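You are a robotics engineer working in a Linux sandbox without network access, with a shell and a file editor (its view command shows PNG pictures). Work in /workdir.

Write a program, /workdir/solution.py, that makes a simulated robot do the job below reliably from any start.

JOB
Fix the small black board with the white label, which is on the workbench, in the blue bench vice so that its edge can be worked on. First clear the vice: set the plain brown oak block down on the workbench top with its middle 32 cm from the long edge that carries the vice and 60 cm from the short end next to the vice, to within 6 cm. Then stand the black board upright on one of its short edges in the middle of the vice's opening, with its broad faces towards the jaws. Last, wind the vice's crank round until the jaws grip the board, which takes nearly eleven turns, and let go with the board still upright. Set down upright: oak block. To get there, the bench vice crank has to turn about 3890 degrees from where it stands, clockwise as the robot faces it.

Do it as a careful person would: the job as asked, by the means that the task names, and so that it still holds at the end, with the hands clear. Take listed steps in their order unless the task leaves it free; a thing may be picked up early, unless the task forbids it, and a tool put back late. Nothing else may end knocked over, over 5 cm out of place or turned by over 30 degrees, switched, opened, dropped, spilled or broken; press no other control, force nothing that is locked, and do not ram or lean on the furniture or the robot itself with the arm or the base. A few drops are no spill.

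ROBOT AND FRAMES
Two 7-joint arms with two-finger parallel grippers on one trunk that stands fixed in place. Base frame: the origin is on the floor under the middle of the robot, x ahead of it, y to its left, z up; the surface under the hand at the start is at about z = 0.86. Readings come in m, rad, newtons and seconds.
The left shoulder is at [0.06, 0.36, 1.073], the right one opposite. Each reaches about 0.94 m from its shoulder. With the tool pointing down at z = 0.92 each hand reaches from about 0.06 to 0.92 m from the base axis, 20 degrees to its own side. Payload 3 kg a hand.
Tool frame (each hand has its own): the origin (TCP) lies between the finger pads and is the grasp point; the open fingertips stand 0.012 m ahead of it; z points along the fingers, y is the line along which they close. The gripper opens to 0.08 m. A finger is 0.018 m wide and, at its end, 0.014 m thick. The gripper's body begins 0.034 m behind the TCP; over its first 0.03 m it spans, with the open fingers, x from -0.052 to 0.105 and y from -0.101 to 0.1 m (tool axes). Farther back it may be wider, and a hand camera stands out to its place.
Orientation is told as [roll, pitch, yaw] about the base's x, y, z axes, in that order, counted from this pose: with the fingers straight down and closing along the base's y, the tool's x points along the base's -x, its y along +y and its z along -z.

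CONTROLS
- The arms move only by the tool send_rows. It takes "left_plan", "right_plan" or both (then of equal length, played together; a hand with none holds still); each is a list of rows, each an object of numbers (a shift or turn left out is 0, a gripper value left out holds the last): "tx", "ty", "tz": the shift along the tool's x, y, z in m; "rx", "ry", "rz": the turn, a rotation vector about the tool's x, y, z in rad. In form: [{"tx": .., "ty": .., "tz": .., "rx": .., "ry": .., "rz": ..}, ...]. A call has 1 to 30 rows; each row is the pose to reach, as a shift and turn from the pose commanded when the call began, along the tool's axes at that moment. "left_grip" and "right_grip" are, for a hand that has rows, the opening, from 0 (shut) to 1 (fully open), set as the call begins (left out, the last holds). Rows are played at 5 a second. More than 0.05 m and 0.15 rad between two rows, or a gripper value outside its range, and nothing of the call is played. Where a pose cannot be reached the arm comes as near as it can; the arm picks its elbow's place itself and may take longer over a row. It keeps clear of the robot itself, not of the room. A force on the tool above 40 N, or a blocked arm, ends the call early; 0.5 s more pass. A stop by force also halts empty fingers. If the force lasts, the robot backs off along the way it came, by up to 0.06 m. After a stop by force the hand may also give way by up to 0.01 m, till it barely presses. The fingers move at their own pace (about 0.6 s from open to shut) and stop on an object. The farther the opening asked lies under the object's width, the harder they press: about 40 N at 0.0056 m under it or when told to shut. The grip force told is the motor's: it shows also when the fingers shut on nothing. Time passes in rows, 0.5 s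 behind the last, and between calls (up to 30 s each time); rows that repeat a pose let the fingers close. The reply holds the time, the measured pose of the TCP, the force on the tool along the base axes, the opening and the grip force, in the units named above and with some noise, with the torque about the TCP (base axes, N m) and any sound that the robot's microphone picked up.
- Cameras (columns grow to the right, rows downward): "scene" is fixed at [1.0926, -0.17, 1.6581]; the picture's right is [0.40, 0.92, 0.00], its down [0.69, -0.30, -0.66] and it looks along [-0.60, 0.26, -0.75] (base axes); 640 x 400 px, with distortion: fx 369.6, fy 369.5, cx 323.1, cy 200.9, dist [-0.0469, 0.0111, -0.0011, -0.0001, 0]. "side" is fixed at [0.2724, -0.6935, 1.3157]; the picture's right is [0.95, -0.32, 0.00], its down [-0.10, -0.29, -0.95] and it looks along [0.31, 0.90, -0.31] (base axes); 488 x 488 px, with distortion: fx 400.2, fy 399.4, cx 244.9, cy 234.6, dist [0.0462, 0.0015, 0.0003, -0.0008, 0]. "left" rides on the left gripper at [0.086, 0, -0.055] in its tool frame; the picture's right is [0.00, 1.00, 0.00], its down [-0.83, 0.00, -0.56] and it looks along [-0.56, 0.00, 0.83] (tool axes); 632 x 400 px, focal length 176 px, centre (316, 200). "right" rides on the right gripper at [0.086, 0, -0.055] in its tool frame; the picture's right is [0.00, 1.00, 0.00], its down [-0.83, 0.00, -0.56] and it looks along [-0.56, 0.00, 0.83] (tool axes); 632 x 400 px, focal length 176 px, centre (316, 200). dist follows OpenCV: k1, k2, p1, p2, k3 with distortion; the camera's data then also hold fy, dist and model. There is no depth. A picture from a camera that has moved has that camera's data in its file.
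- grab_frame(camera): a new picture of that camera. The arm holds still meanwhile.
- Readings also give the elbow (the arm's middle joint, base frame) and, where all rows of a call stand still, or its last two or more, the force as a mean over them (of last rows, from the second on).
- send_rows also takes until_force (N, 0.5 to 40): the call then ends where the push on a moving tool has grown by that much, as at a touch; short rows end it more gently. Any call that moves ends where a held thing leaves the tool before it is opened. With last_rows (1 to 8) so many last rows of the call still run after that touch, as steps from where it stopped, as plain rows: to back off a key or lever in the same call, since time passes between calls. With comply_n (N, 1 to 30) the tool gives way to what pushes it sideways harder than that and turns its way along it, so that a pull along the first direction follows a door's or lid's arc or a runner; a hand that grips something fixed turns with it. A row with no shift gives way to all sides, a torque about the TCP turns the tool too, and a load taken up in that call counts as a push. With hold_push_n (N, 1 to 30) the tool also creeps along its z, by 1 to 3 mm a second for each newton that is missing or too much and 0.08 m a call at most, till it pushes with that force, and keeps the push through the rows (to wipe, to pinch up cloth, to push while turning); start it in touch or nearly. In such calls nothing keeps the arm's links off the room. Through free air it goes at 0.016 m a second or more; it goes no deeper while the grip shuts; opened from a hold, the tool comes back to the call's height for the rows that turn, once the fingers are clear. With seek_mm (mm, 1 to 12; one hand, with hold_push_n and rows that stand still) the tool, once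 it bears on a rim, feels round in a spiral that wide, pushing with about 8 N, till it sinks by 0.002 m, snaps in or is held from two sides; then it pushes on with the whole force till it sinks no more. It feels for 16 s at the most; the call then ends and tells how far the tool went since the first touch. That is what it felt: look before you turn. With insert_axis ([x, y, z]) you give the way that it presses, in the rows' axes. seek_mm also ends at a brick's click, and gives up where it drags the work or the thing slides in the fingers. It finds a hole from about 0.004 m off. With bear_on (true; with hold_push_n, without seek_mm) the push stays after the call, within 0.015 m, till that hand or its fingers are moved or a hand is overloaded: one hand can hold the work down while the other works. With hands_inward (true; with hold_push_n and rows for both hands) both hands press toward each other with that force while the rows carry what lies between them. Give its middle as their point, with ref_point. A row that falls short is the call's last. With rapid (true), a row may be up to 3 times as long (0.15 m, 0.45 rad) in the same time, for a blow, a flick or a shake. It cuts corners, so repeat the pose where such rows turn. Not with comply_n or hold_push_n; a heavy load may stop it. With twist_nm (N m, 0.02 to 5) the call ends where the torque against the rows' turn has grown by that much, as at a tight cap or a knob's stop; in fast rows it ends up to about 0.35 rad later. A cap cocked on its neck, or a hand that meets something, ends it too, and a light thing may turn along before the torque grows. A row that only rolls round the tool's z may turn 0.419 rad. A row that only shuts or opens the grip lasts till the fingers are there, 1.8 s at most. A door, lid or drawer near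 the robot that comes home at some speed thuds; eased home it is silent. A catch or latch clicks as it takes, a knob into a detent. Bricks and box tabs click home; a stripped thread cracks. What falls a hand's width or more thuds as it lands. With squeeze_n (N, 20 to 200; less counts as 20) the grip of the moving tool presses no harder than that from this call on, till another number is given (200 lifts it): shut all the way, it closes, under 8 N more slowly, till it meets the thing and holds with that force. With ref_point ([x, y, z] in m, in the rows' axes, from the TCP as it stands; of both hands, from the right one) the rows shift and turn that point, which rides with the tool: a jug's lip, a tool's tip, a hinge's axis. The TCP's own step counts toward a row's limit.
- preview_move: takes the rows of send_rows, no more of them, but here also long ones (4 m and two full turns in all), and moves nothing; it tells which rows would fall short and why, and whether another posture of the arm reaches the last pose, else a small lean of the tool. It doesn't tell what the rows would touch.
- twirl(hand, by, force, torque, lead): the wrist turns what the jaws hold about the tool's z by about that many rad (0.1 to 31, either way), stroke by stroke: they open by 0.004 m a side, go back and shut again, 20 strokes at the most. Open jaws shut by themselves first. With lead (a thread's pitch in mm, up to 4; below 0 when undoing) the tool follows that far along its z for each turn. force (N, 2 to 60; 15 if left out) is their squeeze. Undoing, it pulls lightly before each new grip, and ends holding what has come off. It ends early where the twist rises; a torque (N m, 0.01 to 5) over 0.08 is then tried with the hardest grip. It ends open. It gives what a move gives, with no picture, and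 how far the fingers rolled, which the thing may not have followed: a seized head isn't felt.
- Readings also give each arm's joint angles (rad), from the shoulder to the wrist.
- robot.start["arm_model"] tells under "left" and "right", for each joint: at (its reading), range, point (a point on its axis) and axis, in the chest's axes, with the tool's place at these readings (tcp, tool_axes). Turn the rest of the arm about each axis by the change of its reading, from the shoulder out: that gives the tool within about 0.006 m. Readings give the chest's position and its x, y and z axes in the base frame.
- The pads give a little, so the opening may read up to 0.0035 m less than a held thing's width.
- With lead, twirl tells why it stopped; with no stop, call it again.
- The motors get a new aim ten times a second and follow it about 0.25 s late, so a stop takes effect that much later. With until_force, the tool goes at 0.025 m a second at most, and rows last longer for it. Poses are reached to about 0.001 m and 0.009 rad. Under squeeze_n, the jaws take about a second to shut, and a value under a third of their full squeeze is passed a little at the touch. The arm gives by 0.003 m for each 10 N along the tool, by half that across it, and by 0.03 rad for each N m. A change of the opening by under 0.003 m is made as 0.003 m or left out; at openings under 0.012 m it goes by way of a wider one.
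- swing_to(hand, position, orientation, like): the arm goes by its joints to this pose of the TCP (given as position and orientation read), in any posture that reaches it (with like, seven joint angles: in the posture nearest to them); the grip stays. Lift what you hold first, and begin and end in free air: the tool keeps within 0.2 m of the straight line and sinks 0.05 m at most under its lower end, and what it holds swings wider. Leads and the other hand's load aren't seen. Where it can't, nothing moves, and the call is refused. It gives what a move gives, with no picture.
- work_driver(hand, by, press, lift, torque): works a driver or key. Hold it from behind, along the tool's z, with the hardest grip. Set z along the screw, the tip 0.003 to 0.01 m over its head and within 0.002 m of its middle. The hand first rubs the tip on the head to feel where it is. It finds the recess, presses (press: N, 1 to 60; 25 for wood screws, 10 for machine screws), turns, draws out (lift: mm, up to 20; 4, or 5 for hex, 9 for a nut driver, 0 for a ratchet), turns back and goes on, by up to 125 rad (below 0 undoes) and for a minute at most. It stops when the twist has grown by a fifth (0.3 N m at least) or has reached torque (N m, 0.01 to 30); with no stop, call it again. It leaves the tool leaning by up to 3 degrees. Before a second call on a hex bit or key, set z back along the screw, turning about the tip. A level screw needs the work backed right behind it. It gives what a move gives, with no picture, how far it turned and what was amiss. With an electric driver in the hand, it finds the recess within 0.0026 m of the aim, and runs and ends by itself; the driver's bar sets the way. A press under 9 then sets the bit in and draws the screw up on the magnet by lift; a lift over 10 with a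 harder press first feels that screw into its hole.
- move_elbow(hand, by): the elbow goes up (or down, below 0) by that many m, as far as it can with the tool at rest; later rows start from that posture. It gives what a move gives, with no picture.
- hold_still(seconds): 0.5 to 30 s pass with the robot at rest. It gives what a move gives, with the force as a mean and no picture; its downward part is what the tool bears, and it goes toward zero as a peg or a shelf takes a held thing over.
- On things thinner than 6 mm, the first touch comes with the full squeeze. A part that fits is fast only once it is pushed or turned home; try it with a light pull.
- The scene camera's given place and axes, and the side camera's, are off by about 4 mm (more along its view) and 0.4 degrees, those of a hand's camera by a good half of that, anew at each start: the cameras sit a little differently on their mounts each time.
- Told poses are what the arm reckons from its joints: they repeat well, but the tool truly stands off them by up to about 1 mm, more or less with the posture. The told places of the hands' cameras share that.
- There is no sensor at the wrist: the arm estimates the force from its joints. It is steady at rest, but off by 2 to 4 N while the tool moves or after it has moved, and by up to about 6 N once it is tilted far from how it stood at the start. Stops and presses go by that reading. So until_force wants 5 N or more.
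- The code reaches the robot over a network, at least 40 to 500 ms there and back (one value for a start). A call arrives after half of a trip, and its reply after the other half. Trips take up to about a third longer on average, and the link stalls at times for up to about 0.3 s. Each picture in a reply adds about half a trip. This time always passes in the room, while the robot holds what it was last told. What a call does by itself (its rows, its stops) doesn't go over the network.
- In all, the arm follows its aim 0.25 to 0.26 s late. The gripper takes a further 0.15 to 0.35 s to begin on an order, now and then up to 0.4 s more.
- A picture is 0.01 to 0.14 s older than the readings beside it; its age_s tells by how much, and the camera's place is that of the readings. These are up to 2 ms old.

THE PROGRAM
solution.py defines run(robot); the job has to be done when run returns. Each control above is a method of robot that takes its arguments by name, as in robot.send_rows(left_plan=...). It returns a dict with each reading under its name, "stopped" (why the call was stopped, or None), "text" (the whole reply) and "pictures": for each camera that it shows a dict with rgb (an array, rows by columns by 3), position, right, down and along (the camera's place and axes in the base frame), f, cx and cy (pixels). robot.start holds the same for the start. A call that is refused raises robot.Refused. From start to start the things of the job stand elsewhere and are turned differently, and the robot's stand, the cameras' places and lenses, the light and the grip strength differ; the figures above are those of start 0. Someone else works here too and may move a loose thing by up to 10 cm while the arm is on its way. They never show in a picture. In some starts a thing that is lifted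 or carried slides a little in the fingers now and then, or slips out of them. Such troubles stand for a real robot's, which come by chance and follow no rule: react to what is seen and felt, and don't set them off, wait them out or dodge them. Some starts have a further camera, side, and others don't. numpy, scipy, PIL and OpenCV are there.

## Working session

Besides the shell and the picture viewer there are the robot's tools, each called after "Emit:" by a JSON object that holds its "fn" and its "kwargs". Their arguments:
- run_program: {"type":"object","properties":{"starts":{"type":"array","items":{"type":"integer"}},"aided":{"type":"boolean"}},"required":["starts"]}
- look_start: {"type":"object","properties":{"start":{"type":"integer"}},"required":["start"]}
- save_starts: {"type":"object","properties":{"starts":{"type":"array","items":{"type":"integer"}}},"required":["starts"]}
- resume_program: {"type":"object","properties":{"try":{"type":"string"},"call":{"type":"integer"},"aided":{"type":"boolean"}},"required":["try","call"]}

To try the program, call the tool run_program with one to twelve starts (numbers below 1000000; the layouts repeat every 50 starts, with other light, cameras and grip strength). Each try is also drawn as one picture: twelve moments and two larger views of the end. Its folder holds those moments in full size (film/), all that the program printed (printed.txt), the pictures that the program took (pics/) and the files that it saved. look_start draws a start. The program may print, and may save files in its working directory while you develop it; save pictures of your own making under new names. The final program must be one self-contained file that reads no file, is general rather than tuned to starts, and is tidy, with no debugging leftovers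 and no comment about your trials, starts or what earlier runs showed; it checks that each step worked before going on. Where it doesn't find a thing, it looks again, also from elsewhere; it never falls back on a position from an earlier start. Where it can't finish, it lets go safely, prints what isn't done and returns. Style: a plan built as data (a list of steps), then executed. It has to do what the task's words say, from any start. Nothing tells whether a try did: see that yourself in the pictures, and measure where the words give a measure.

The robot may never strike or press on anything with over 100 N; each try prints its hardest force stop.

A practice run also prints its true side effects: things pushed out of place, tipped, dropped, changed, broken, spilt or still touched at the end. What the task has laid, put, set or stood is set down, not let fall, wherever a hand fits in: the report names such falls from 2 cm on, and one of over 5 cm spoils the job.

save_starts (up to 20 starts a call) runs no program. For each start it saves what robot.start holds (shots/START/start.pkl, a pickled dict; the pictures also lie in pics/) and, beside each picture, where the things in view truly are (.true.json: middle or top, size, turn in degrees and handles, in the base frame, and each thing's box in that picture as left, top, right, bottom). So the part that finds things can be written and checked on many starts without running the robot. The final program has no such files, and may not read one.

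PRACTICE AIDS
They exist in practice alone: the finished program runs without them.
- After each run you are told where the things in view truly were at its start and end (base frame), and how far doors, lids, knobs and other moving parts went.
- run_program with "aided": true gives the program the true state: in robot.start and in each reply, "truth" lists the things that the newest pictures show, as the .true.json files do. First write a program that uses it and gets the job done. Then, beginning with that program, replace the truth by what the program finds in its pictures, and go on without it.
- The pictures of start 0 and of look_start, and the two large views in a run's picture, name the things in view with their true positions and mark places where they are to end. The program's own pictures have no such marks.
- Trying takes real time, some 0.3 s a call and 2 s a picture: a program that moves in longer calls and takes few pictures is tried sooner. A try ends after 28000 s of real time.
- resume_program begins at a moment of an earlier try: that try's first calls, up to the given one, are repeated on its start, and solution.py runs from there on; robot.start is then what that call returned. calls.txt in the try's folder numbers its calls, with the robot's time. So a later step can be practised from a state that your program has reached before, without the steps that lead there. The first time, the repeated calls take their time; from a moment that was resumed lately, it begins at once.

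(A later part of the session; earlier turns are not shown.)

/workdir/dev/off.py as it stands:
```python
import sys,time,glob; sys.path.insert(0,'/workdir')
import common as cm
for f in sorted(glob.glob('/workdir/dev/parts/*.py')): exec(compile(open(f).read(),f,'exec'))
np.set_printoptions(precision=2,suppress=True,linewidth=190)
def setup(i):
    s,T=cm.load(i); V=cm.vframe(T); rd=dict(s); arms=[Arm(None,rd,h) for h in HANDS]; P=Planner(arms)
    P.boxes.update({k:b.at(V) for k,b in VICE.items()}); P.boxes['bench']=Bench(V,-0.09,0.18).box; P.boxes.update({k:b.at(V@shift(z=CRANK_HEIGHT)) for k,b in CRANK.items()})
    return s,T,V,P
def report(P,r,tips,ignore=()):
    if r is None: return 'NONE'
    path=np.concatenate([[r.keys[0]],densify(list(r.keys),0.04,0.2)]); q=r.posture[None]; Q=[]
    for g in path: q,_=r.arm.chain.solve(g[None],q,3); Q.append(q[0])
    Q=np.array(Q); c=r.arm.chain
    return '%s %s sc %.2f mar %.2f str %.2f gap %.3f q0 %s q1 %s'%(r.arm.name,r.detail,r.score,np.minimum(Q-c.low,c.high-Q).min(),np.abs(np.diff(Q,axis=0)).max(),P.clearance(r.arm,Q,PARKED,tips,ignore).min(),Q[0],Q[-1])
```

```bash
cd /workdir && cat dev/hooks.py dev/data.py dev/t_plan.py dev/t_check.py; ls runs shots
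```

```text
# ---- development hooks
import builtins, inspect, pickle, time
np.set_printoptions(precision=3, suppress=True, linewidth=200)
NAMES = {"oak block": "oak block for the vice", "black board": "finish sample"}
DEV = dict(all={}, k=0, rd={'clock': 0}, skip_crank=SKIP_CRANK, fresh={})
def log(*a):
    with open('log.txt', 'a') as f: builtins.print('%4.0f' % DEV['rd'].get('clock', 0), *a, file=f)
def print(*a):
    log(*a)
    if a[0] != 'Step:': builtins.print(*[str(x)[:110] for x in a])
def _save(rd, pics, tag):
    DEV['k'] += 1
    d = {k: v for k, v in rd.items() if k not in ('pictures', 'text')}; d['pictures'] = pics; d['all'] = dict(DEV['all'])
    pickle.dump(d, open(f"g_{DEV['k']:02d}_{tag}.pkl", 'wb'))
_call = Arm.call
def call(self, control, **k):
    r = _call(self, control, **k); DEV['fresh'] = {t['name']: t for t in r.get('truth') or []}; DEV['all'].update(DEV['fresh'])
    if control == 'grab_frame':
        _save(self.readings, r['pictures'], k['camera'] + '_' + inspect.stack()[2].function)
    notes = [l[:90] for l in r['text'].split('\n') if any(w in l for w in ('reach', 'leant', 'sound', 'heard'))]
    if (r.get('stopped') and 'tool changed' not in r['stopped']) or notes: log('   stop', self.name, (r.get('stopped') or '')[:60], place(self.pose), self.opening, notes)
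    return r
Arm.call = call
_init = Job.__init__
def init(self, robot):
    _init(self, robot); DEV['rd'] = rd = self.arms[0].readings; DEV['job'] = self
    DEV['all'].update({t['name']: t for t in rd.get('truth') or []}); _save(rd, rd['pictures'], 'start')
Job.__init__ = init
def _vice():
    v = DEV['all'].get('vice throat'); return v and level([*v['top'][:2], 0.86], round(v['yaw']) * DEG)
def _loc(p):
    V = _vice(); V = DEV['job'].vice if V is None else V
    return (1000 * apply(inverse(V), [p])[0]).round(1)
_find = Sight.find
def find(self, thing, view, vice, expected, others):
    P = _find(self, thing, view, vice, expected, others); t = DEV['all'].get(NAMES[thing])
    msg = 'NONE' if P is None else '%s up %s fit %.2f' % (_loc(place(P)), P[2, :3].round(2), Sight.fit(thing, view, P)[0])
    if t: msg += ' | truth %s tilt %s%s' % (_loc(t['centre']), t['tilt'], '' if NAMES[thing] in DEV['fresh'] else ' (old)')
    if t and P is not None:
        e = 1000 * np.linalg.norm(place(P) - t['centre']); msg += ' err %.1f %s' % (e, 'BIG' if e > 6 else '')
        if t['tilt'] < 5: msg += ' dyaw %.1f' % ((np.degrees(yaw_of(P)) - t['yaw'] + 90) % 180 - 90)
    log('   find g%d' % DEV['k'], thing, msg); return P
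Sight.find = find
_held = Sight.held
def held(self, arm, hold):
    h = _held(self, arm, hold); t = DEV['all'].get('finish sample'); d = hold @ inverse(h); P = arm.pose @ inverse(h)
    log('   held g%d' % DEV['k'], 'same' if h is hold else ('CHANGE', (1000 * place(d)).round(1), np.degrees(rotation_vector(d)).round(1)),
        t and ('err', (_loc(place(P)) - _loc(t['centre'])).round(1), t['tilt'], round(np.degrees(np.arccos(abs(P[2, 2]))))), arm.opening, arm.read('grip_force'))
    return h
Sight.held = held
_cp = Sight.crank_phase
def crank_phase(*a):
    p = _cp(*a); log('   phase %.0f' % (p / DEG), DEV['all'].get('bench vice crank', {}).get('now')); return p
Sight.crank_phase = staticmethod(crank_phase)
_sd = Job.set_down
def set_down(arm, rest):
    try: _sd(arm, rest)
    finally: log('   set down %.1f mm above' % (1000 * (arm.pose[2, 3] - rest[2, 3])))
Job.set_down = staticmethod(set_down)
_nv = Job.note_vice
def note_vice(self, vice):
    _nv(self, vice); V = _vice()
    log('   vice', place(vice), V is not None and ((1000 * place(inverse(V) @ vice)).round(1), round(np.degrees(yaw_of(inverse(V) @ vice)), 2)), 'phase %.0f wound %.0f' % (self.phase / DEG, self.wound / DEG), DEV['all'].get('bench vice crank', {}).get('now'))
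Job.note_vice = note_vice
_mb = Sight.measure_bench
def measure_bench(self, view, vice):
    b = _mb(self, view, vice); log('   bench', _loc(place(b.corner))); return b
Sight.measure_bench = measure_bench
_enter = Job.enter
def enter(self, route, *a):
    if route: log('   route', '/'.join(f.function for f in inspect.stack()[1:3]), route.arm.name, 'score %.2f' % route.score, (_loc(place(route.detail.goal)).round(0), round(route.detail.spin / DEG)) if isinstance(route.detail, Carry) else [np.round(d, 2).tolist() if np.ndim(d) < 2 else [_loc(place(x)).round(0).tolist() for x in d] for d in route.detail])
    if self.bench is not None: cv2.imwrite('clutter.png', (255 * np.clip(self.bench.room / 0.1, 0, 1)).astype(np.uint8))
    return _enter(self, route, *a)
Job.enter = enter
_play = Arm.play
def play(self, poses, *a, **k):
    r = _play(self, poses, *a, **k); j = DEV['job']
    if inspect.stack()[1].function == 'wind' and len(poses) > 1 and not a and (j.wound < 400 * DEG or j.wound > 3700 * DEG):
        log('   stroke %.0f' % (j.wound / DEG), DEV['all'].get('bench vice crank', {}).get('now'), self.read('force'), (1000 * (place(self.pose) - place(poses[-1]))).round(1), self.opening)
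    return r
Arm.play = play
if SKIP_CRANK: del PLAN[3:]
import sys; sys.path.insert(0,'/workdir/dev')
from off import *
import pickle
S0=cm.load(0)[0]
def armof(r,h): return Arm(None,{**S0,**r},h)
def hand_pics(starts=range(40),runs=('008',)):
    """(tag, cam name, readings, picture, truth dict)"""
    for i in starts:
        s,T=cm.load(i)
        for h in HANDS: yield f's{i}{h[0]}',h,s,s['pictures'][h],T
    for run in runs:
        for f in sorted(glob.glob(f'/workdir/runs/{run}*/g_*.pkl')):
            r=pickle.load(open(f,'rb'))
            if len(r['pictures'])==1 and (h:=list(r['pictures'])[0]) in HANDS:
                yield f.split('/')[-2].replace('_start','_')+'/'+f.split('/')[-1][2:-4],h,r,r['pictures'][h],r['all']
def bench_tint(v,V):
    t,seen=v.read(v.tints,apply(V,grid(np.arange(-0.07,0.5,0.02),np.arange(-0.8,0.16,0.02),[0])))
    return np.median(t[seen],0)
def draw(im,v,boxes,col=(0,0,255),k=1,o=(0,0)):
    for b in boxes:
        c=b.corners()
        for i in range(8):
            for j in (1,2,4):
                if not i&j:
                    P=apply(inverse(v.camera),np.linspace(c[i],c[i|j],6))
                    if (P[:,2]>0.01).all(): cv2.polylines(im,[((v.pixels(P)-o)*k*16-8).astype(np.int32)],False,col,1,cv2.LINE_AA,4)
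    return im
def sight_for(r):
    rd={**S0,**r}; return Sight([Arm(None,rd,h) for h in HANDS],dict.fromkeys(THINGS))
def know(S,V):
    S.bench_points=apply(V,grid(np.arange(-0.07,0.5,0.02),np.arange(-0.8,0.16,0.02),[0])); S.fixed=[b.at(V) for b in VICE.values()]
def err(V,P):
    E=inverse(V)@P; return np.array([*1000*place(E),np.degrees(yaw_of(E))])
NAMES = {"oak block": "oak block for the vice", "black board": "finish sample"}
def know(S,V):
    S.vice_boxes=[b.at(V) for b in VICE.values()]; B=Bench(V,-0.09,0.18); S.bench_points=B.cells.reshape(-1,3); return B
def load_view(run,k,closed=None):
    f=glob.glob(f'/workdir/runs/{run}/g_{k:02d}_*.pkl')[0]; r=pickle.load(open(f,'rb')); T=r['all']; V=cm.vframe(T); S=sight_for(r); know(S,V)
    c=(T.get('bench vice crank',{}).get('now') or 0)/360*0.006 if closed is None else closed
    S.vice_boxes=[b.at(V@shift(c) if n in MOVING_PARTS else V) for n,b in VICE.items()]
    h,p=list(r['pictures'].items())[0]; return S,S.admit(h,p),p,T,V
def crop(v,im,point,w=110,h=80,k=3):
    c=v.pixels(apply(inverse(v.camera),[point]))[0]; o=np.clip((c-(w/2,h/2)).astype(int),0,(im.shape[1]-w,im.shape[0]-h))
    return cv2.resize(np.ascontiguousarray(im[o[1]:o[1]+h,o[0]:o[0]+w]),None,fx=k,fy=k,interpolation=cv2.INTER_CUBIC),o
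def gam(p): return np.clip((cm.bgr(p)/255.)**0.7*255,0,255).astype(np.uint8)
def heat(m): return cv2.cvtColor((np.clip(m,0,1)*255).astype(np.uint8),cv2.COLOR_GRAY2BGR)
def truth_pose(t,V):
    if t['tilt']<3: return cm.bframe(t)
    if abs(t['tilt']-90)<3 and abs(t['centre'][2]-0.98)<0.003: return level(t['centre'],np.radians(t['yaw']+90))@LIES[1]
def replay(run):
    """yields (k, tag, Sight, view, picture, truth, V, fresh names) with one Sight kept through the run"""
    S=None
    for f in sorted(glob.glob(f'/workdir/runs/{run}/g_*.pkl')):
        r=pickle.load(open(f,'rb')); T=r['all']; k=int(f.split('/')[-1][2:4])
        if S is None:
            S=sight_for(r); V=cm.vframe(T)
            for it in r['pictures'].items(): S.admit(*it)
            know(S,V); continue
        S.arms['left'].readings.update(r); c=(T.get('bench vice crank',{}).get('now') or 0)/360*0.006
        S.vice_boxes=[b.at(V@shift(c) if n in MOVING_PARTS else V) for n,b in VICE.items()]
        for t in THINGS: S.poses[t]=truth_pose(T[NAMES[t]],V)
        h,p=list(r['pictures'].items())[0]
        yield k,f.split('/')[-1][5:-4],S,S.admit(h,p),p,T,V,[t['name'] for t in r.get('truth') or []]
import sys; sys.path.insert(0,'/workdir/dev')
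from data import *
def job_for(i,board=None,oak=None):
    s,T=cm.load(i); V=cm.vframe(T)
    class Rb: start={**s,'pictures':{}}
    j=Job(Rb); j.note_vice(V); j.bench=Bench(V,-0.09,0.18); j.planner.boxes.update(bench=j.bench.box)
    j.note('black board',cm.bframe(T['finish sample']) if board is None else V@board); j.note('oak block',V@(shift(0,0,0.15) if oak is None else oak))
    j.oak_goal=j.bench.points([(0.32,0.6)],0.03)[0]
    j.planner.boxes['drawer']=Box.spanning((-0.05,0.17),(-0.625,-0.535),(0,0.05)).at(V)
    j.planner.boxes['mallet']=Box.spanning((0.40,0.48),(-0.42,-0.10),(0,0.058)).at(V)
    return j,V
def simulate(j,V,most=8):
    out=[]
    def carry(thing,r):
        g=inverse(V)@r.detail.goal; sl=[round(np.degrees(np.arccos(-k[2,2]))) for k in (r.keys[1],r.keys[-2])]
        out.append('%s %s %.2f sl%s spin%d ->%s%s'%(thing[:3],r.arm.name[0],r.score,sl,r.detail.spin/DEG,(100*place(g)).round().astype(int),'' if abs(g[2,2])>.9 else 'E' if abs(g[2,0])>.9 else 'S')); j.note(thing,r.detail.goal)
    def slide(r):
        way=r.detail[0]; out.append('SLIDE %s %.2f ->%s'%(r.arm.name[0],r.score,(100*place(inverse(V)@way[-1]))[:2].round().astype(int))); j.note('black board',way[-1])
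    j.carry,j.slide_board=carry,slide
    for _ in range(most):
        try:
            if not j.oak_is_placed(): j.move_oak()
            elif not j.board_is_standing(): j.stand_board()
            else: return True,' | '.join(out)
        except Trouble as t: out.append('FAIL '+str(t)); break
    return False,' | '.join(out)
if __name__=='__main__':
    for i in map(int,sys.argv[1:]):
        t=time.time(); print(i,*simulate(*job_for(i)),'%.0fs'%(time.time()-t),flush=True)
import sys; sys.path.insert(0,'dev')
from data import *
rng=np.random.default_rng(0); rows=[]
for run in sys.argv[1:]:
    for k,tag,S,v,p,T,V,fresh in replay(run.split('/')[-1]):
        for t in THINGS:
            P=S.poses[t]
            if P is None or NAMES[t] not in fresh or np.linalg.norm(place(P)-place(v.camera))>0.42: continue
            if t=='black board' and 0.02<P[2,3]-0.86 and abs(P[2,3]-0.98)>0.003: continue
            v.hide_behind(S.vice_boxes+S.thing_boxes(t)); seen=v.match(Outline([THINGS[t]],0.005),P[None],t,0.001)[1,0]
            if seen<0.6: continue
            sc,Q=S.fit(t,[v],P@shift(*(P[:3,:3].T@np.r_[rng.normal(size=2)*0.003,0]))); e=err(V,Q)-err(V,P)
            bad=max((s for s,R in (S.fit(t,[v],shift(*0.05*turn(Z,a)[:3,0])@P) for a in rng.uniform(0,6.3,3)) if apart(R,P)[0]>0.008),default=0)
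            rows.append((t[:3]+('V' if P[2,3]>0.95 else 'B'),run[-9:],k,tag,sc,share([v],t,THINGS[t].at(P)),np.linalg.norm(e[:3]),bad,np.linalg.norm(place(P)-place(v.camera))))
pickle.dump(rows,open(f'v/rows_{len(sys.argv)}_{sys.argv[1][-5:]}.pkl','wb'))
for kind in sorted({r[0] for r in rows}):
    R=[r for r in rows if r[0]==kind]; a=np.array([r[4:] for r in R])
    print(kind,len(R),'score',np.percentile(a[:,0],[0,5,25,50]),'share',np.percentile(a[:,1],[0,5,50]),'err',np.percentile(a[:,2],[50,90,100]),'bad',np.percentile(a[:,3],[90,97,100]))
    print('    low:',[(r[1],r[2],r[3][-7:],round(r[4],2),round(r[8],2)) for r in sorted(R,key=lambda r:r[4])[:5]])
runs:
003_start2
004_start2
005_start2
006_start2
007_start2
008_start0
008_start14
008_start30
008_start7
008_start8
008_start9
009_start0
009_start1
009_start2
009_start3
010_start13
010_start23
010_start4
010_start5

shots:
0
1
10
11
12
13
14
15
16
17
18
19
2
20
21
22
23
24
25
26
27
28
29
3
30
31
32
33
34
35
36
37
38
39
4
5
6
7
8
9
```

View /workdir/start0/pics/000_scene.png

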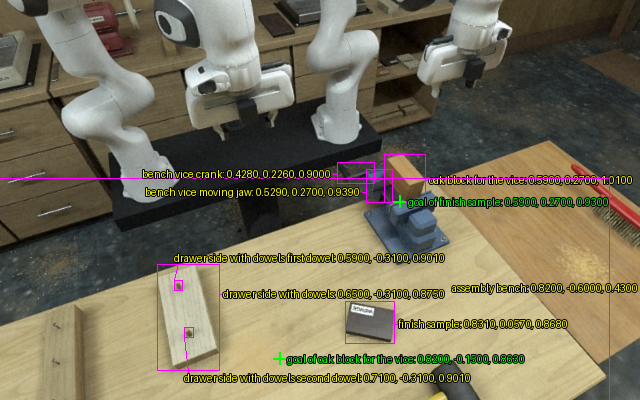

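```bash
cd /workdir && cat dev/off.py | head -40; cat dev/t_vice.py; for s in 13 23; do echo == $s; sed 's/np.float64//g; s/array//g; s/  */ /g' runs/010_start$s/log.txt | cut -c1-150 | grep -v stroke | head -70; done
```

```text
import sys,time,glob; sys.path.insert(0,'/workdir')
import common as cm
for f in sorted(glob.glob('/workdir/dev/parts/*.py')): exec(compile(open(f).read(),f,'exec'))
np.set_printoptions(precision=2,suppress=True,linewidth=190)
def setup(i):
    s,T=cm.load(i); V=cm.vframe(T); rd=dict(s); arms=[Arm(None,rd,h) for h in HANDS]; P=Planner(arms)
    P.boxes.update({k:b.at(V) for k,b in VICE.items()}); P.boxes['bench']=Bench(V,-0.09,0.18).box; P.boxes.update({k:b.at(V@shift(z=CRANK_HEIGHT)) for k,b in CRANK.items()})
    return s,T,V,P
def report(P,r,tips,ignore=()):
    if r is None: return 'NONE'
    path=np.concatenate([[r.keys[0]],densify(list(r.keys),0.04,0.2)]); q=r.posture[None]; Q=[]
    for g in path: q,_=r.arm.chain.solve(g[None],q,3); Q.append(q[0])
    Q=np.array(Q); c=r.arm.chain
    return '%s %s sc %.2f mar %.2f str %.2f gap %.3f q0 %s q1 %s'%(r.arm.name,r.detail,r.score,np.minimum(Q-c.low,c.high-Q).min(),np.abs(np.diff(Q,axis=0)).max(),P.clearance(r.arm,Q,PARKED,tips,ignore).min(),Q[0],Q[-1])
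import sys; sys.path.insert(0,'dev')
from data import *
for i in map(int,sys.argv[1:]) if sys.argv[1:] else range(40):
    s,T=cm.load(i); V=cm.vframe(T); S=sight_for(s); t0=time.time()
    vs={k:S.admit(k,p) for k,p in s['pictures'].items()}
    d=[np.abs(S.bench_tints[k]-bench_tint(v,V))[:2]@[1,2] for k,v in vs.items()]
    P,fit,seen=S.find_vice(list(vs.values())); P2,f2,s2=S.find_vice([v for k,v in vs.items() if k!='side'])
    print(i,np.array(d),err(V,P),'%.2f %.2f'%(fit,seen),'|',err(V,P2),'%.2f %.2f'%(f2,s2),'%.1fs'%(time.time()-t0))
== 13
 0 Step: find the vice, the bench's edges and the things
 0 vice [ 0.574 -0.264 0.86 ] (([ 2.5, -1.6, 0. ]), (0.0)) phase 0 wound 0 0.0
 0 route view/survey right score 0.23 [0.0, -0.26]
 10 phase -4 0.0
 10 vice [ 0.571 -0.26 0.86 ] (([-2. , -0.9, 0. ]), (-0.37)) phase -4 wound 0 0.0
 10 bench [-90.8 177.7 0. ]
 10 find g2 oak block [ 3.4 -0.7 150. ] up [0. 0. 1.] fit 0.59 | truth [ 0. 0. 150.] tilt 0 err 3.5 dyaw 0.6
 10 route view/search right score 0.25 [0.0, -0.26]
 14 find g3 black board [ 185.4 -227.9 8. ] up [0. 0. 1.] fit 0.72 | truth [ 186.7 -226.3 8. ] tilt 0 err 2.1 dyaw 0.3
 14 Step: set the oak block down at its place
 14 route carry/move_oak right score 0.20 (([ 225., -424., 30.]), -1)
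 23 find g4 oak block [ 1. -0.8 150. ] up [0. 0. 1.] fit 0.68 | truth [ 0. 0. 150.] tilt 0 err 1.3 dyaw 0.6
 25 find g5 oak block [ 2.6 -0.5 150. ] up [0. 0. 1.] fit 0.56 | truth [ 0. 0. 150.] tilt 0 err 2.6 dyaw 0.1
 45 set down 0.1 mm above
 49 find g6 oak block [ 221.1 -425.2 30. ] up [0. 0. 1.] fit 0.59 | truth [ 222. -425.7 30. ] tilt 0 err 1.0 dyaw -1.0
 49 Step: stand the black board in the vice
 49 route carry/stand_board right score -0.28 (([ -2., -1., 120.]), -134)
 54 find g7 black board [ 184.5 -224.5 8. ] up [0. 0. 1.] fit 0.59 | truth [ 186.7 -226.3 8. ] tilt 0 err 2.8 dyaw -0.1
 56 find g8 black board [ 184.5 -224.5 8. ] up [0. 0. 1.] fit 0.62 | truth [ 186.7 -226.3 8. ] tilt 0 err 2.8 dyaw -0.1
 72 held g9 same ('err', ([ 0. , -0.5, 2.1]), 90, 90) 0.0694 41.8
 78 set down 1.8 mm above
 82 find g10 black board [ 1.4 -0.5 120. ] up [1. 0. 0.] fit 0.48 | truth [ -2.1 0.7 120. ] tilt 90 err 3.7 
 82 Step: wind the crank until the jaws grip the board
 82 route wind/run right score 0.00 [1.05, -2.09, 0.79, 0]
 95 phase -3 0.0
 554 vice [ 0.571 -0.26 0.86 ] (([-2. , -0.9, 0. ]), (-0.37)) phase 3868 wound 3871 3866.6
 554 Step: look over the work
 554 route view/look_at_vice right score 0.24 [0.0, 0.09]
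 559 find g12 black board NONE | truth [ 32.5 0. 120. ] tilt 90
 559 route view/search right score 0.25 [0.0, -0.26]
 561 find g13 black board NONE | truth [ 32.5 0. 120. ] tilt 90
 561 route view/search right score -0.07 [1.05, 0.09]
 564 find g14 black board [ 99.9 135.2 35. ] up [-0. 1. 0.] fit 0.64 | truth [ 32.5 0. 120. ] tilt 90 err 173.4 BIG
 564 route view/search right score 0.24 [0.0, -0.26]
 567 find g15 oak block [ 220.5 -425.7 30. ] up [0. 0. 1.] fit 0.55 | truth [ 222. -425.7 30. ] tilt 0 err 1.5 dyaw -0.1
 567 Step: stand the black board in the vice
 567 Trouble: no arm has a clear way to take the black board
 567 Step: stand the black board in the vice
 567 Trouble: no arm has a clear way to take the black board
 567 Step: stand the black board in the vice
 567 Trouble: no arm has a clear way to take the black board
 567 Step: stand the black board in the vice
 567 Trouble: no arm has a clear way to take the black board
 567 Step: stand the black board in the vice
 567 Trouble: no arm has a clear way to take the black board
 567 Step: stand the black board in the vice
 567 Trouble: no arm has a clear way to take the black board
 567 Step: stand the black board in the vice
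 567 Trouble: no arm has a clear way to take the black board
 567 Step: stand the black board in the vice
 567 Trouble: no arm has a clear way to take the black board
 567 Step: stand the black board in the vice
 567 Trouble: no arm has a clear way to take the black board
 567 Step: stand the black board in the vice
 567 Trouble: no arm has a clear way to take the black board
 567 Step: stand the black board in the vice
 567 Trouble: no arm has a clear way to take the black board
 567 Not done: stand the black board in the vice; take the hands clear
== 23
 0 Step: find the vice, the bench's edges and the things
 0 vice [ 0.784 -0.048 0.86 ] (([-1.2, -0.2, 0. ]), (1.38)) phase 0 wound 0 0.0
 0 route view/survey left score 0.07 [0.0, 0.09]
 8 phase -6 0.0
 8 vice [ 0.785 -0.05 0.86 ] (([ 0.9, -0.7, 0. ]), (-0.12)) phase -6 wound 0 0.0
 8 bench [-90.7 177.5 0. ]
 8 find g2 oak block [ 2.1 -1.2 150. ] up [0. 0. 1.] fit 0.78 | truth [ 0. 0. 150.] tilt 0 err 2.4 dyaw -0.2
 8 route view/search right score 0.22 [0.0, -0.26]
 19 find g3 black board [ 36.2 -304.2 8. ] up [0. 0. 1.] fit 0.84 | truth [ 35.4 -304.1 8. ] tilt 0 err 0.9 dyaw 0.1
 19 Step: set the oak block down at its place
 19 route carry/move_oak right score 0.08 (([ 228., -423., 30.]), -45)
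 27 find g4 oak block [ 0.4 -0. 150. ] up [0. 0. 1.] fit 0.68 | truth [ 0. 0. 150.] tilt 0 err 0.4 dyaw 0.5
 30 find g5 oak block NONE | truth [ 0. 0. 150.] tilt 0
 30 Trouble: the oak block does not show where it was
 30 Step: set the oak block down at its place
 30 route view/search right score -0.11 [0.0, 0.44]
 32 find g6 oak block NONE | truth [ 0. 0. 150.] tilt 0
 32 route view/search right score -0.09 [1.05, 0.09]
 37 find g7 oak block NONE | truth [ 0. 0. 150.] tilt 0
 37 route view/search right score 0.25 [0.0, -0.26]
 40 find g8 oak block NONE | truth [ 0. 0. 150.] tilt 0
 40 route view/search right score -0.35 [0.79, 0.44]
 44 find g9 oak block NONE | truth [ 0. 0. 150.] tilt 0
 44 route view/search right score 0.24 [0.0, -0.26]
 47 find g10 oak block NONE | truth [ 0. 0. 150.] tilt 0
 47 route view/search right score 0.25 [0.0, -0.26]
 50 find g11 oak block [ -0.4 1.8 150. ] up [0. 0. 1.] fit 0.72 | truth [ 0. 0. 150.] tilt 0 err 1.8 dyaw 1.2
 50 route carry/move_oak right score 0.08 (([ 228., -423., 30.]), -46)
 58 find g12 oak block [ 0.9 -0.3 150. ] up [0. 0. 1.] fit 0.69 | truth [ 0. 0. 150.] tilt 0 err 0.9 dyaw 0.2
 61 find g13 oak block [-14. -1.2 120. ] up [ 1. -0. 0.] fit 0.58 | truth [ 0. 0. 150.] tilt 0 err 33.1 BIG dyaw -48.8
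 61 Trouble: the oak block lies 33 mm and 146 degrees from where it was seen
 64 Step: set the oak block down at its place
 64 route carry/set_aside right score -0.02 (([244., -53., 50.]), 49)
 76 find g14 oak block [ 1. -0.7 150. ] up [0. 0. 1.] fit 0.60 | truth [ 0. 0. 150.] tilt 0 err 1.2 dyaw 0.5
 76 Trouble: the oak block lies 34 mm and 100 degrees from where it was seen
 76 Step: set the oak block down at its place
 76 route carry/move_oak right score 0.09 (([ 228., -423., 30.]), -46)
 84 find g15 oak block [ 0.7 -0.4 150. ] up [0. 0. 1.] fit 0.68 | truth [ 0. 0. 150.] tilt 0 err 0.8 dyaw 0.1
 85 find g16 oak block NONE | truth [ 0. 0. 150.] tilt 0
 85 Trouble: the oak block does not show where it was
 85 Step: set the oak block down at its place
 85 route view/search right score -0.11 [0.0, 0.44]
 88 find g17 oak block NONE | truth [ 0. 0. 150.] tilt 0
 88 route view/search right score -0.09 [1.05, 0.09]
 91 find g18 oak block NONE | truth [ 0. 0. 150.] tilt 0
 91 route view/search right score 0.25 [0.0, -0.26]
 94 find g19 oak block NONE | truth [ 0. 0. 150.] tilt 0
 94 route view/search right score -0.35 [0.79, 0.44]
 98 find g20 oak block NONE | truth [ 0. 0. 150.] tilt 0
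 98 route view/search right score 0.24 [0.0, -0.26]
 101 find g21 oak block NONE | truth [ 0. 0. 150.] tilt 0
 101 route view/search right score 0.25 [0.0, -0.26]
 104 find g22 oak block [ -0.9 1.7 150. ] up [0. 0. 1.] fit 0.74 | truth [ 0. 0. 150.] tilt 0 err 1.9 dyaw 1.4
 104 route carry/move_oak right score 0.08 (([ 228., -423., 30.]), -47)
 112 find g23 oak block [ 0.4 -0.3 150. ] up [0. 0. 1.] fit 0.69 | truth [ 0. 0. 150.] tilt 0 err 0.5 dyaw -0.0
 115 find g24 oak block [-13.2 0.8 120. ] up [1. 0. 0.] fit 0.61 | truth [ 0. 0. 150.] tilt 0 err 32.8 BIG dyaw -58.8
 115 Trouble: the oak block lies 33 mm and 139 degrees from where it was seen
 118 Step: set the oak block down at its place
 118 route carry/set_aside right score -0.02 (([ 244., -103., 50.]), -31)
 131 find g25 oak block [ 0.9 -0.7 150. ] up [0. 0. 1.] fit 0.64 | truth [ 0. 0. 150.] tilt 0 err 1.2 dyaw 1.2
 131 Trouble: the oak block lies 33 mm and 104 degrees from where it was seen
 131 Step: set the oak block down at its place
 131 route carry/move_oak right score 0.09 (([ 228., -423., 30.]), -46)
 138 find g26 oak block [ 1.3 -0.2 150. ] up [0. 0. 1.] fit 0.67 | truth [ 0. 0. 150.] tilt 0 err 1.3 dyaw 0.1
 139 find g27 oak block NONE | truth [ 0. 0. 150.] tilt 0
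 139 Trouble: the oak block does not show where it was
 139 Step: set the oak block down at its place
 139 route view/search right score -0.11 [0.0, 0.44]
 142 find g28 oak block NONE | truth [ 0. 0. 150.] tilt 0
 142 route view/search right score -0.09 [1.05, 0.09]
```

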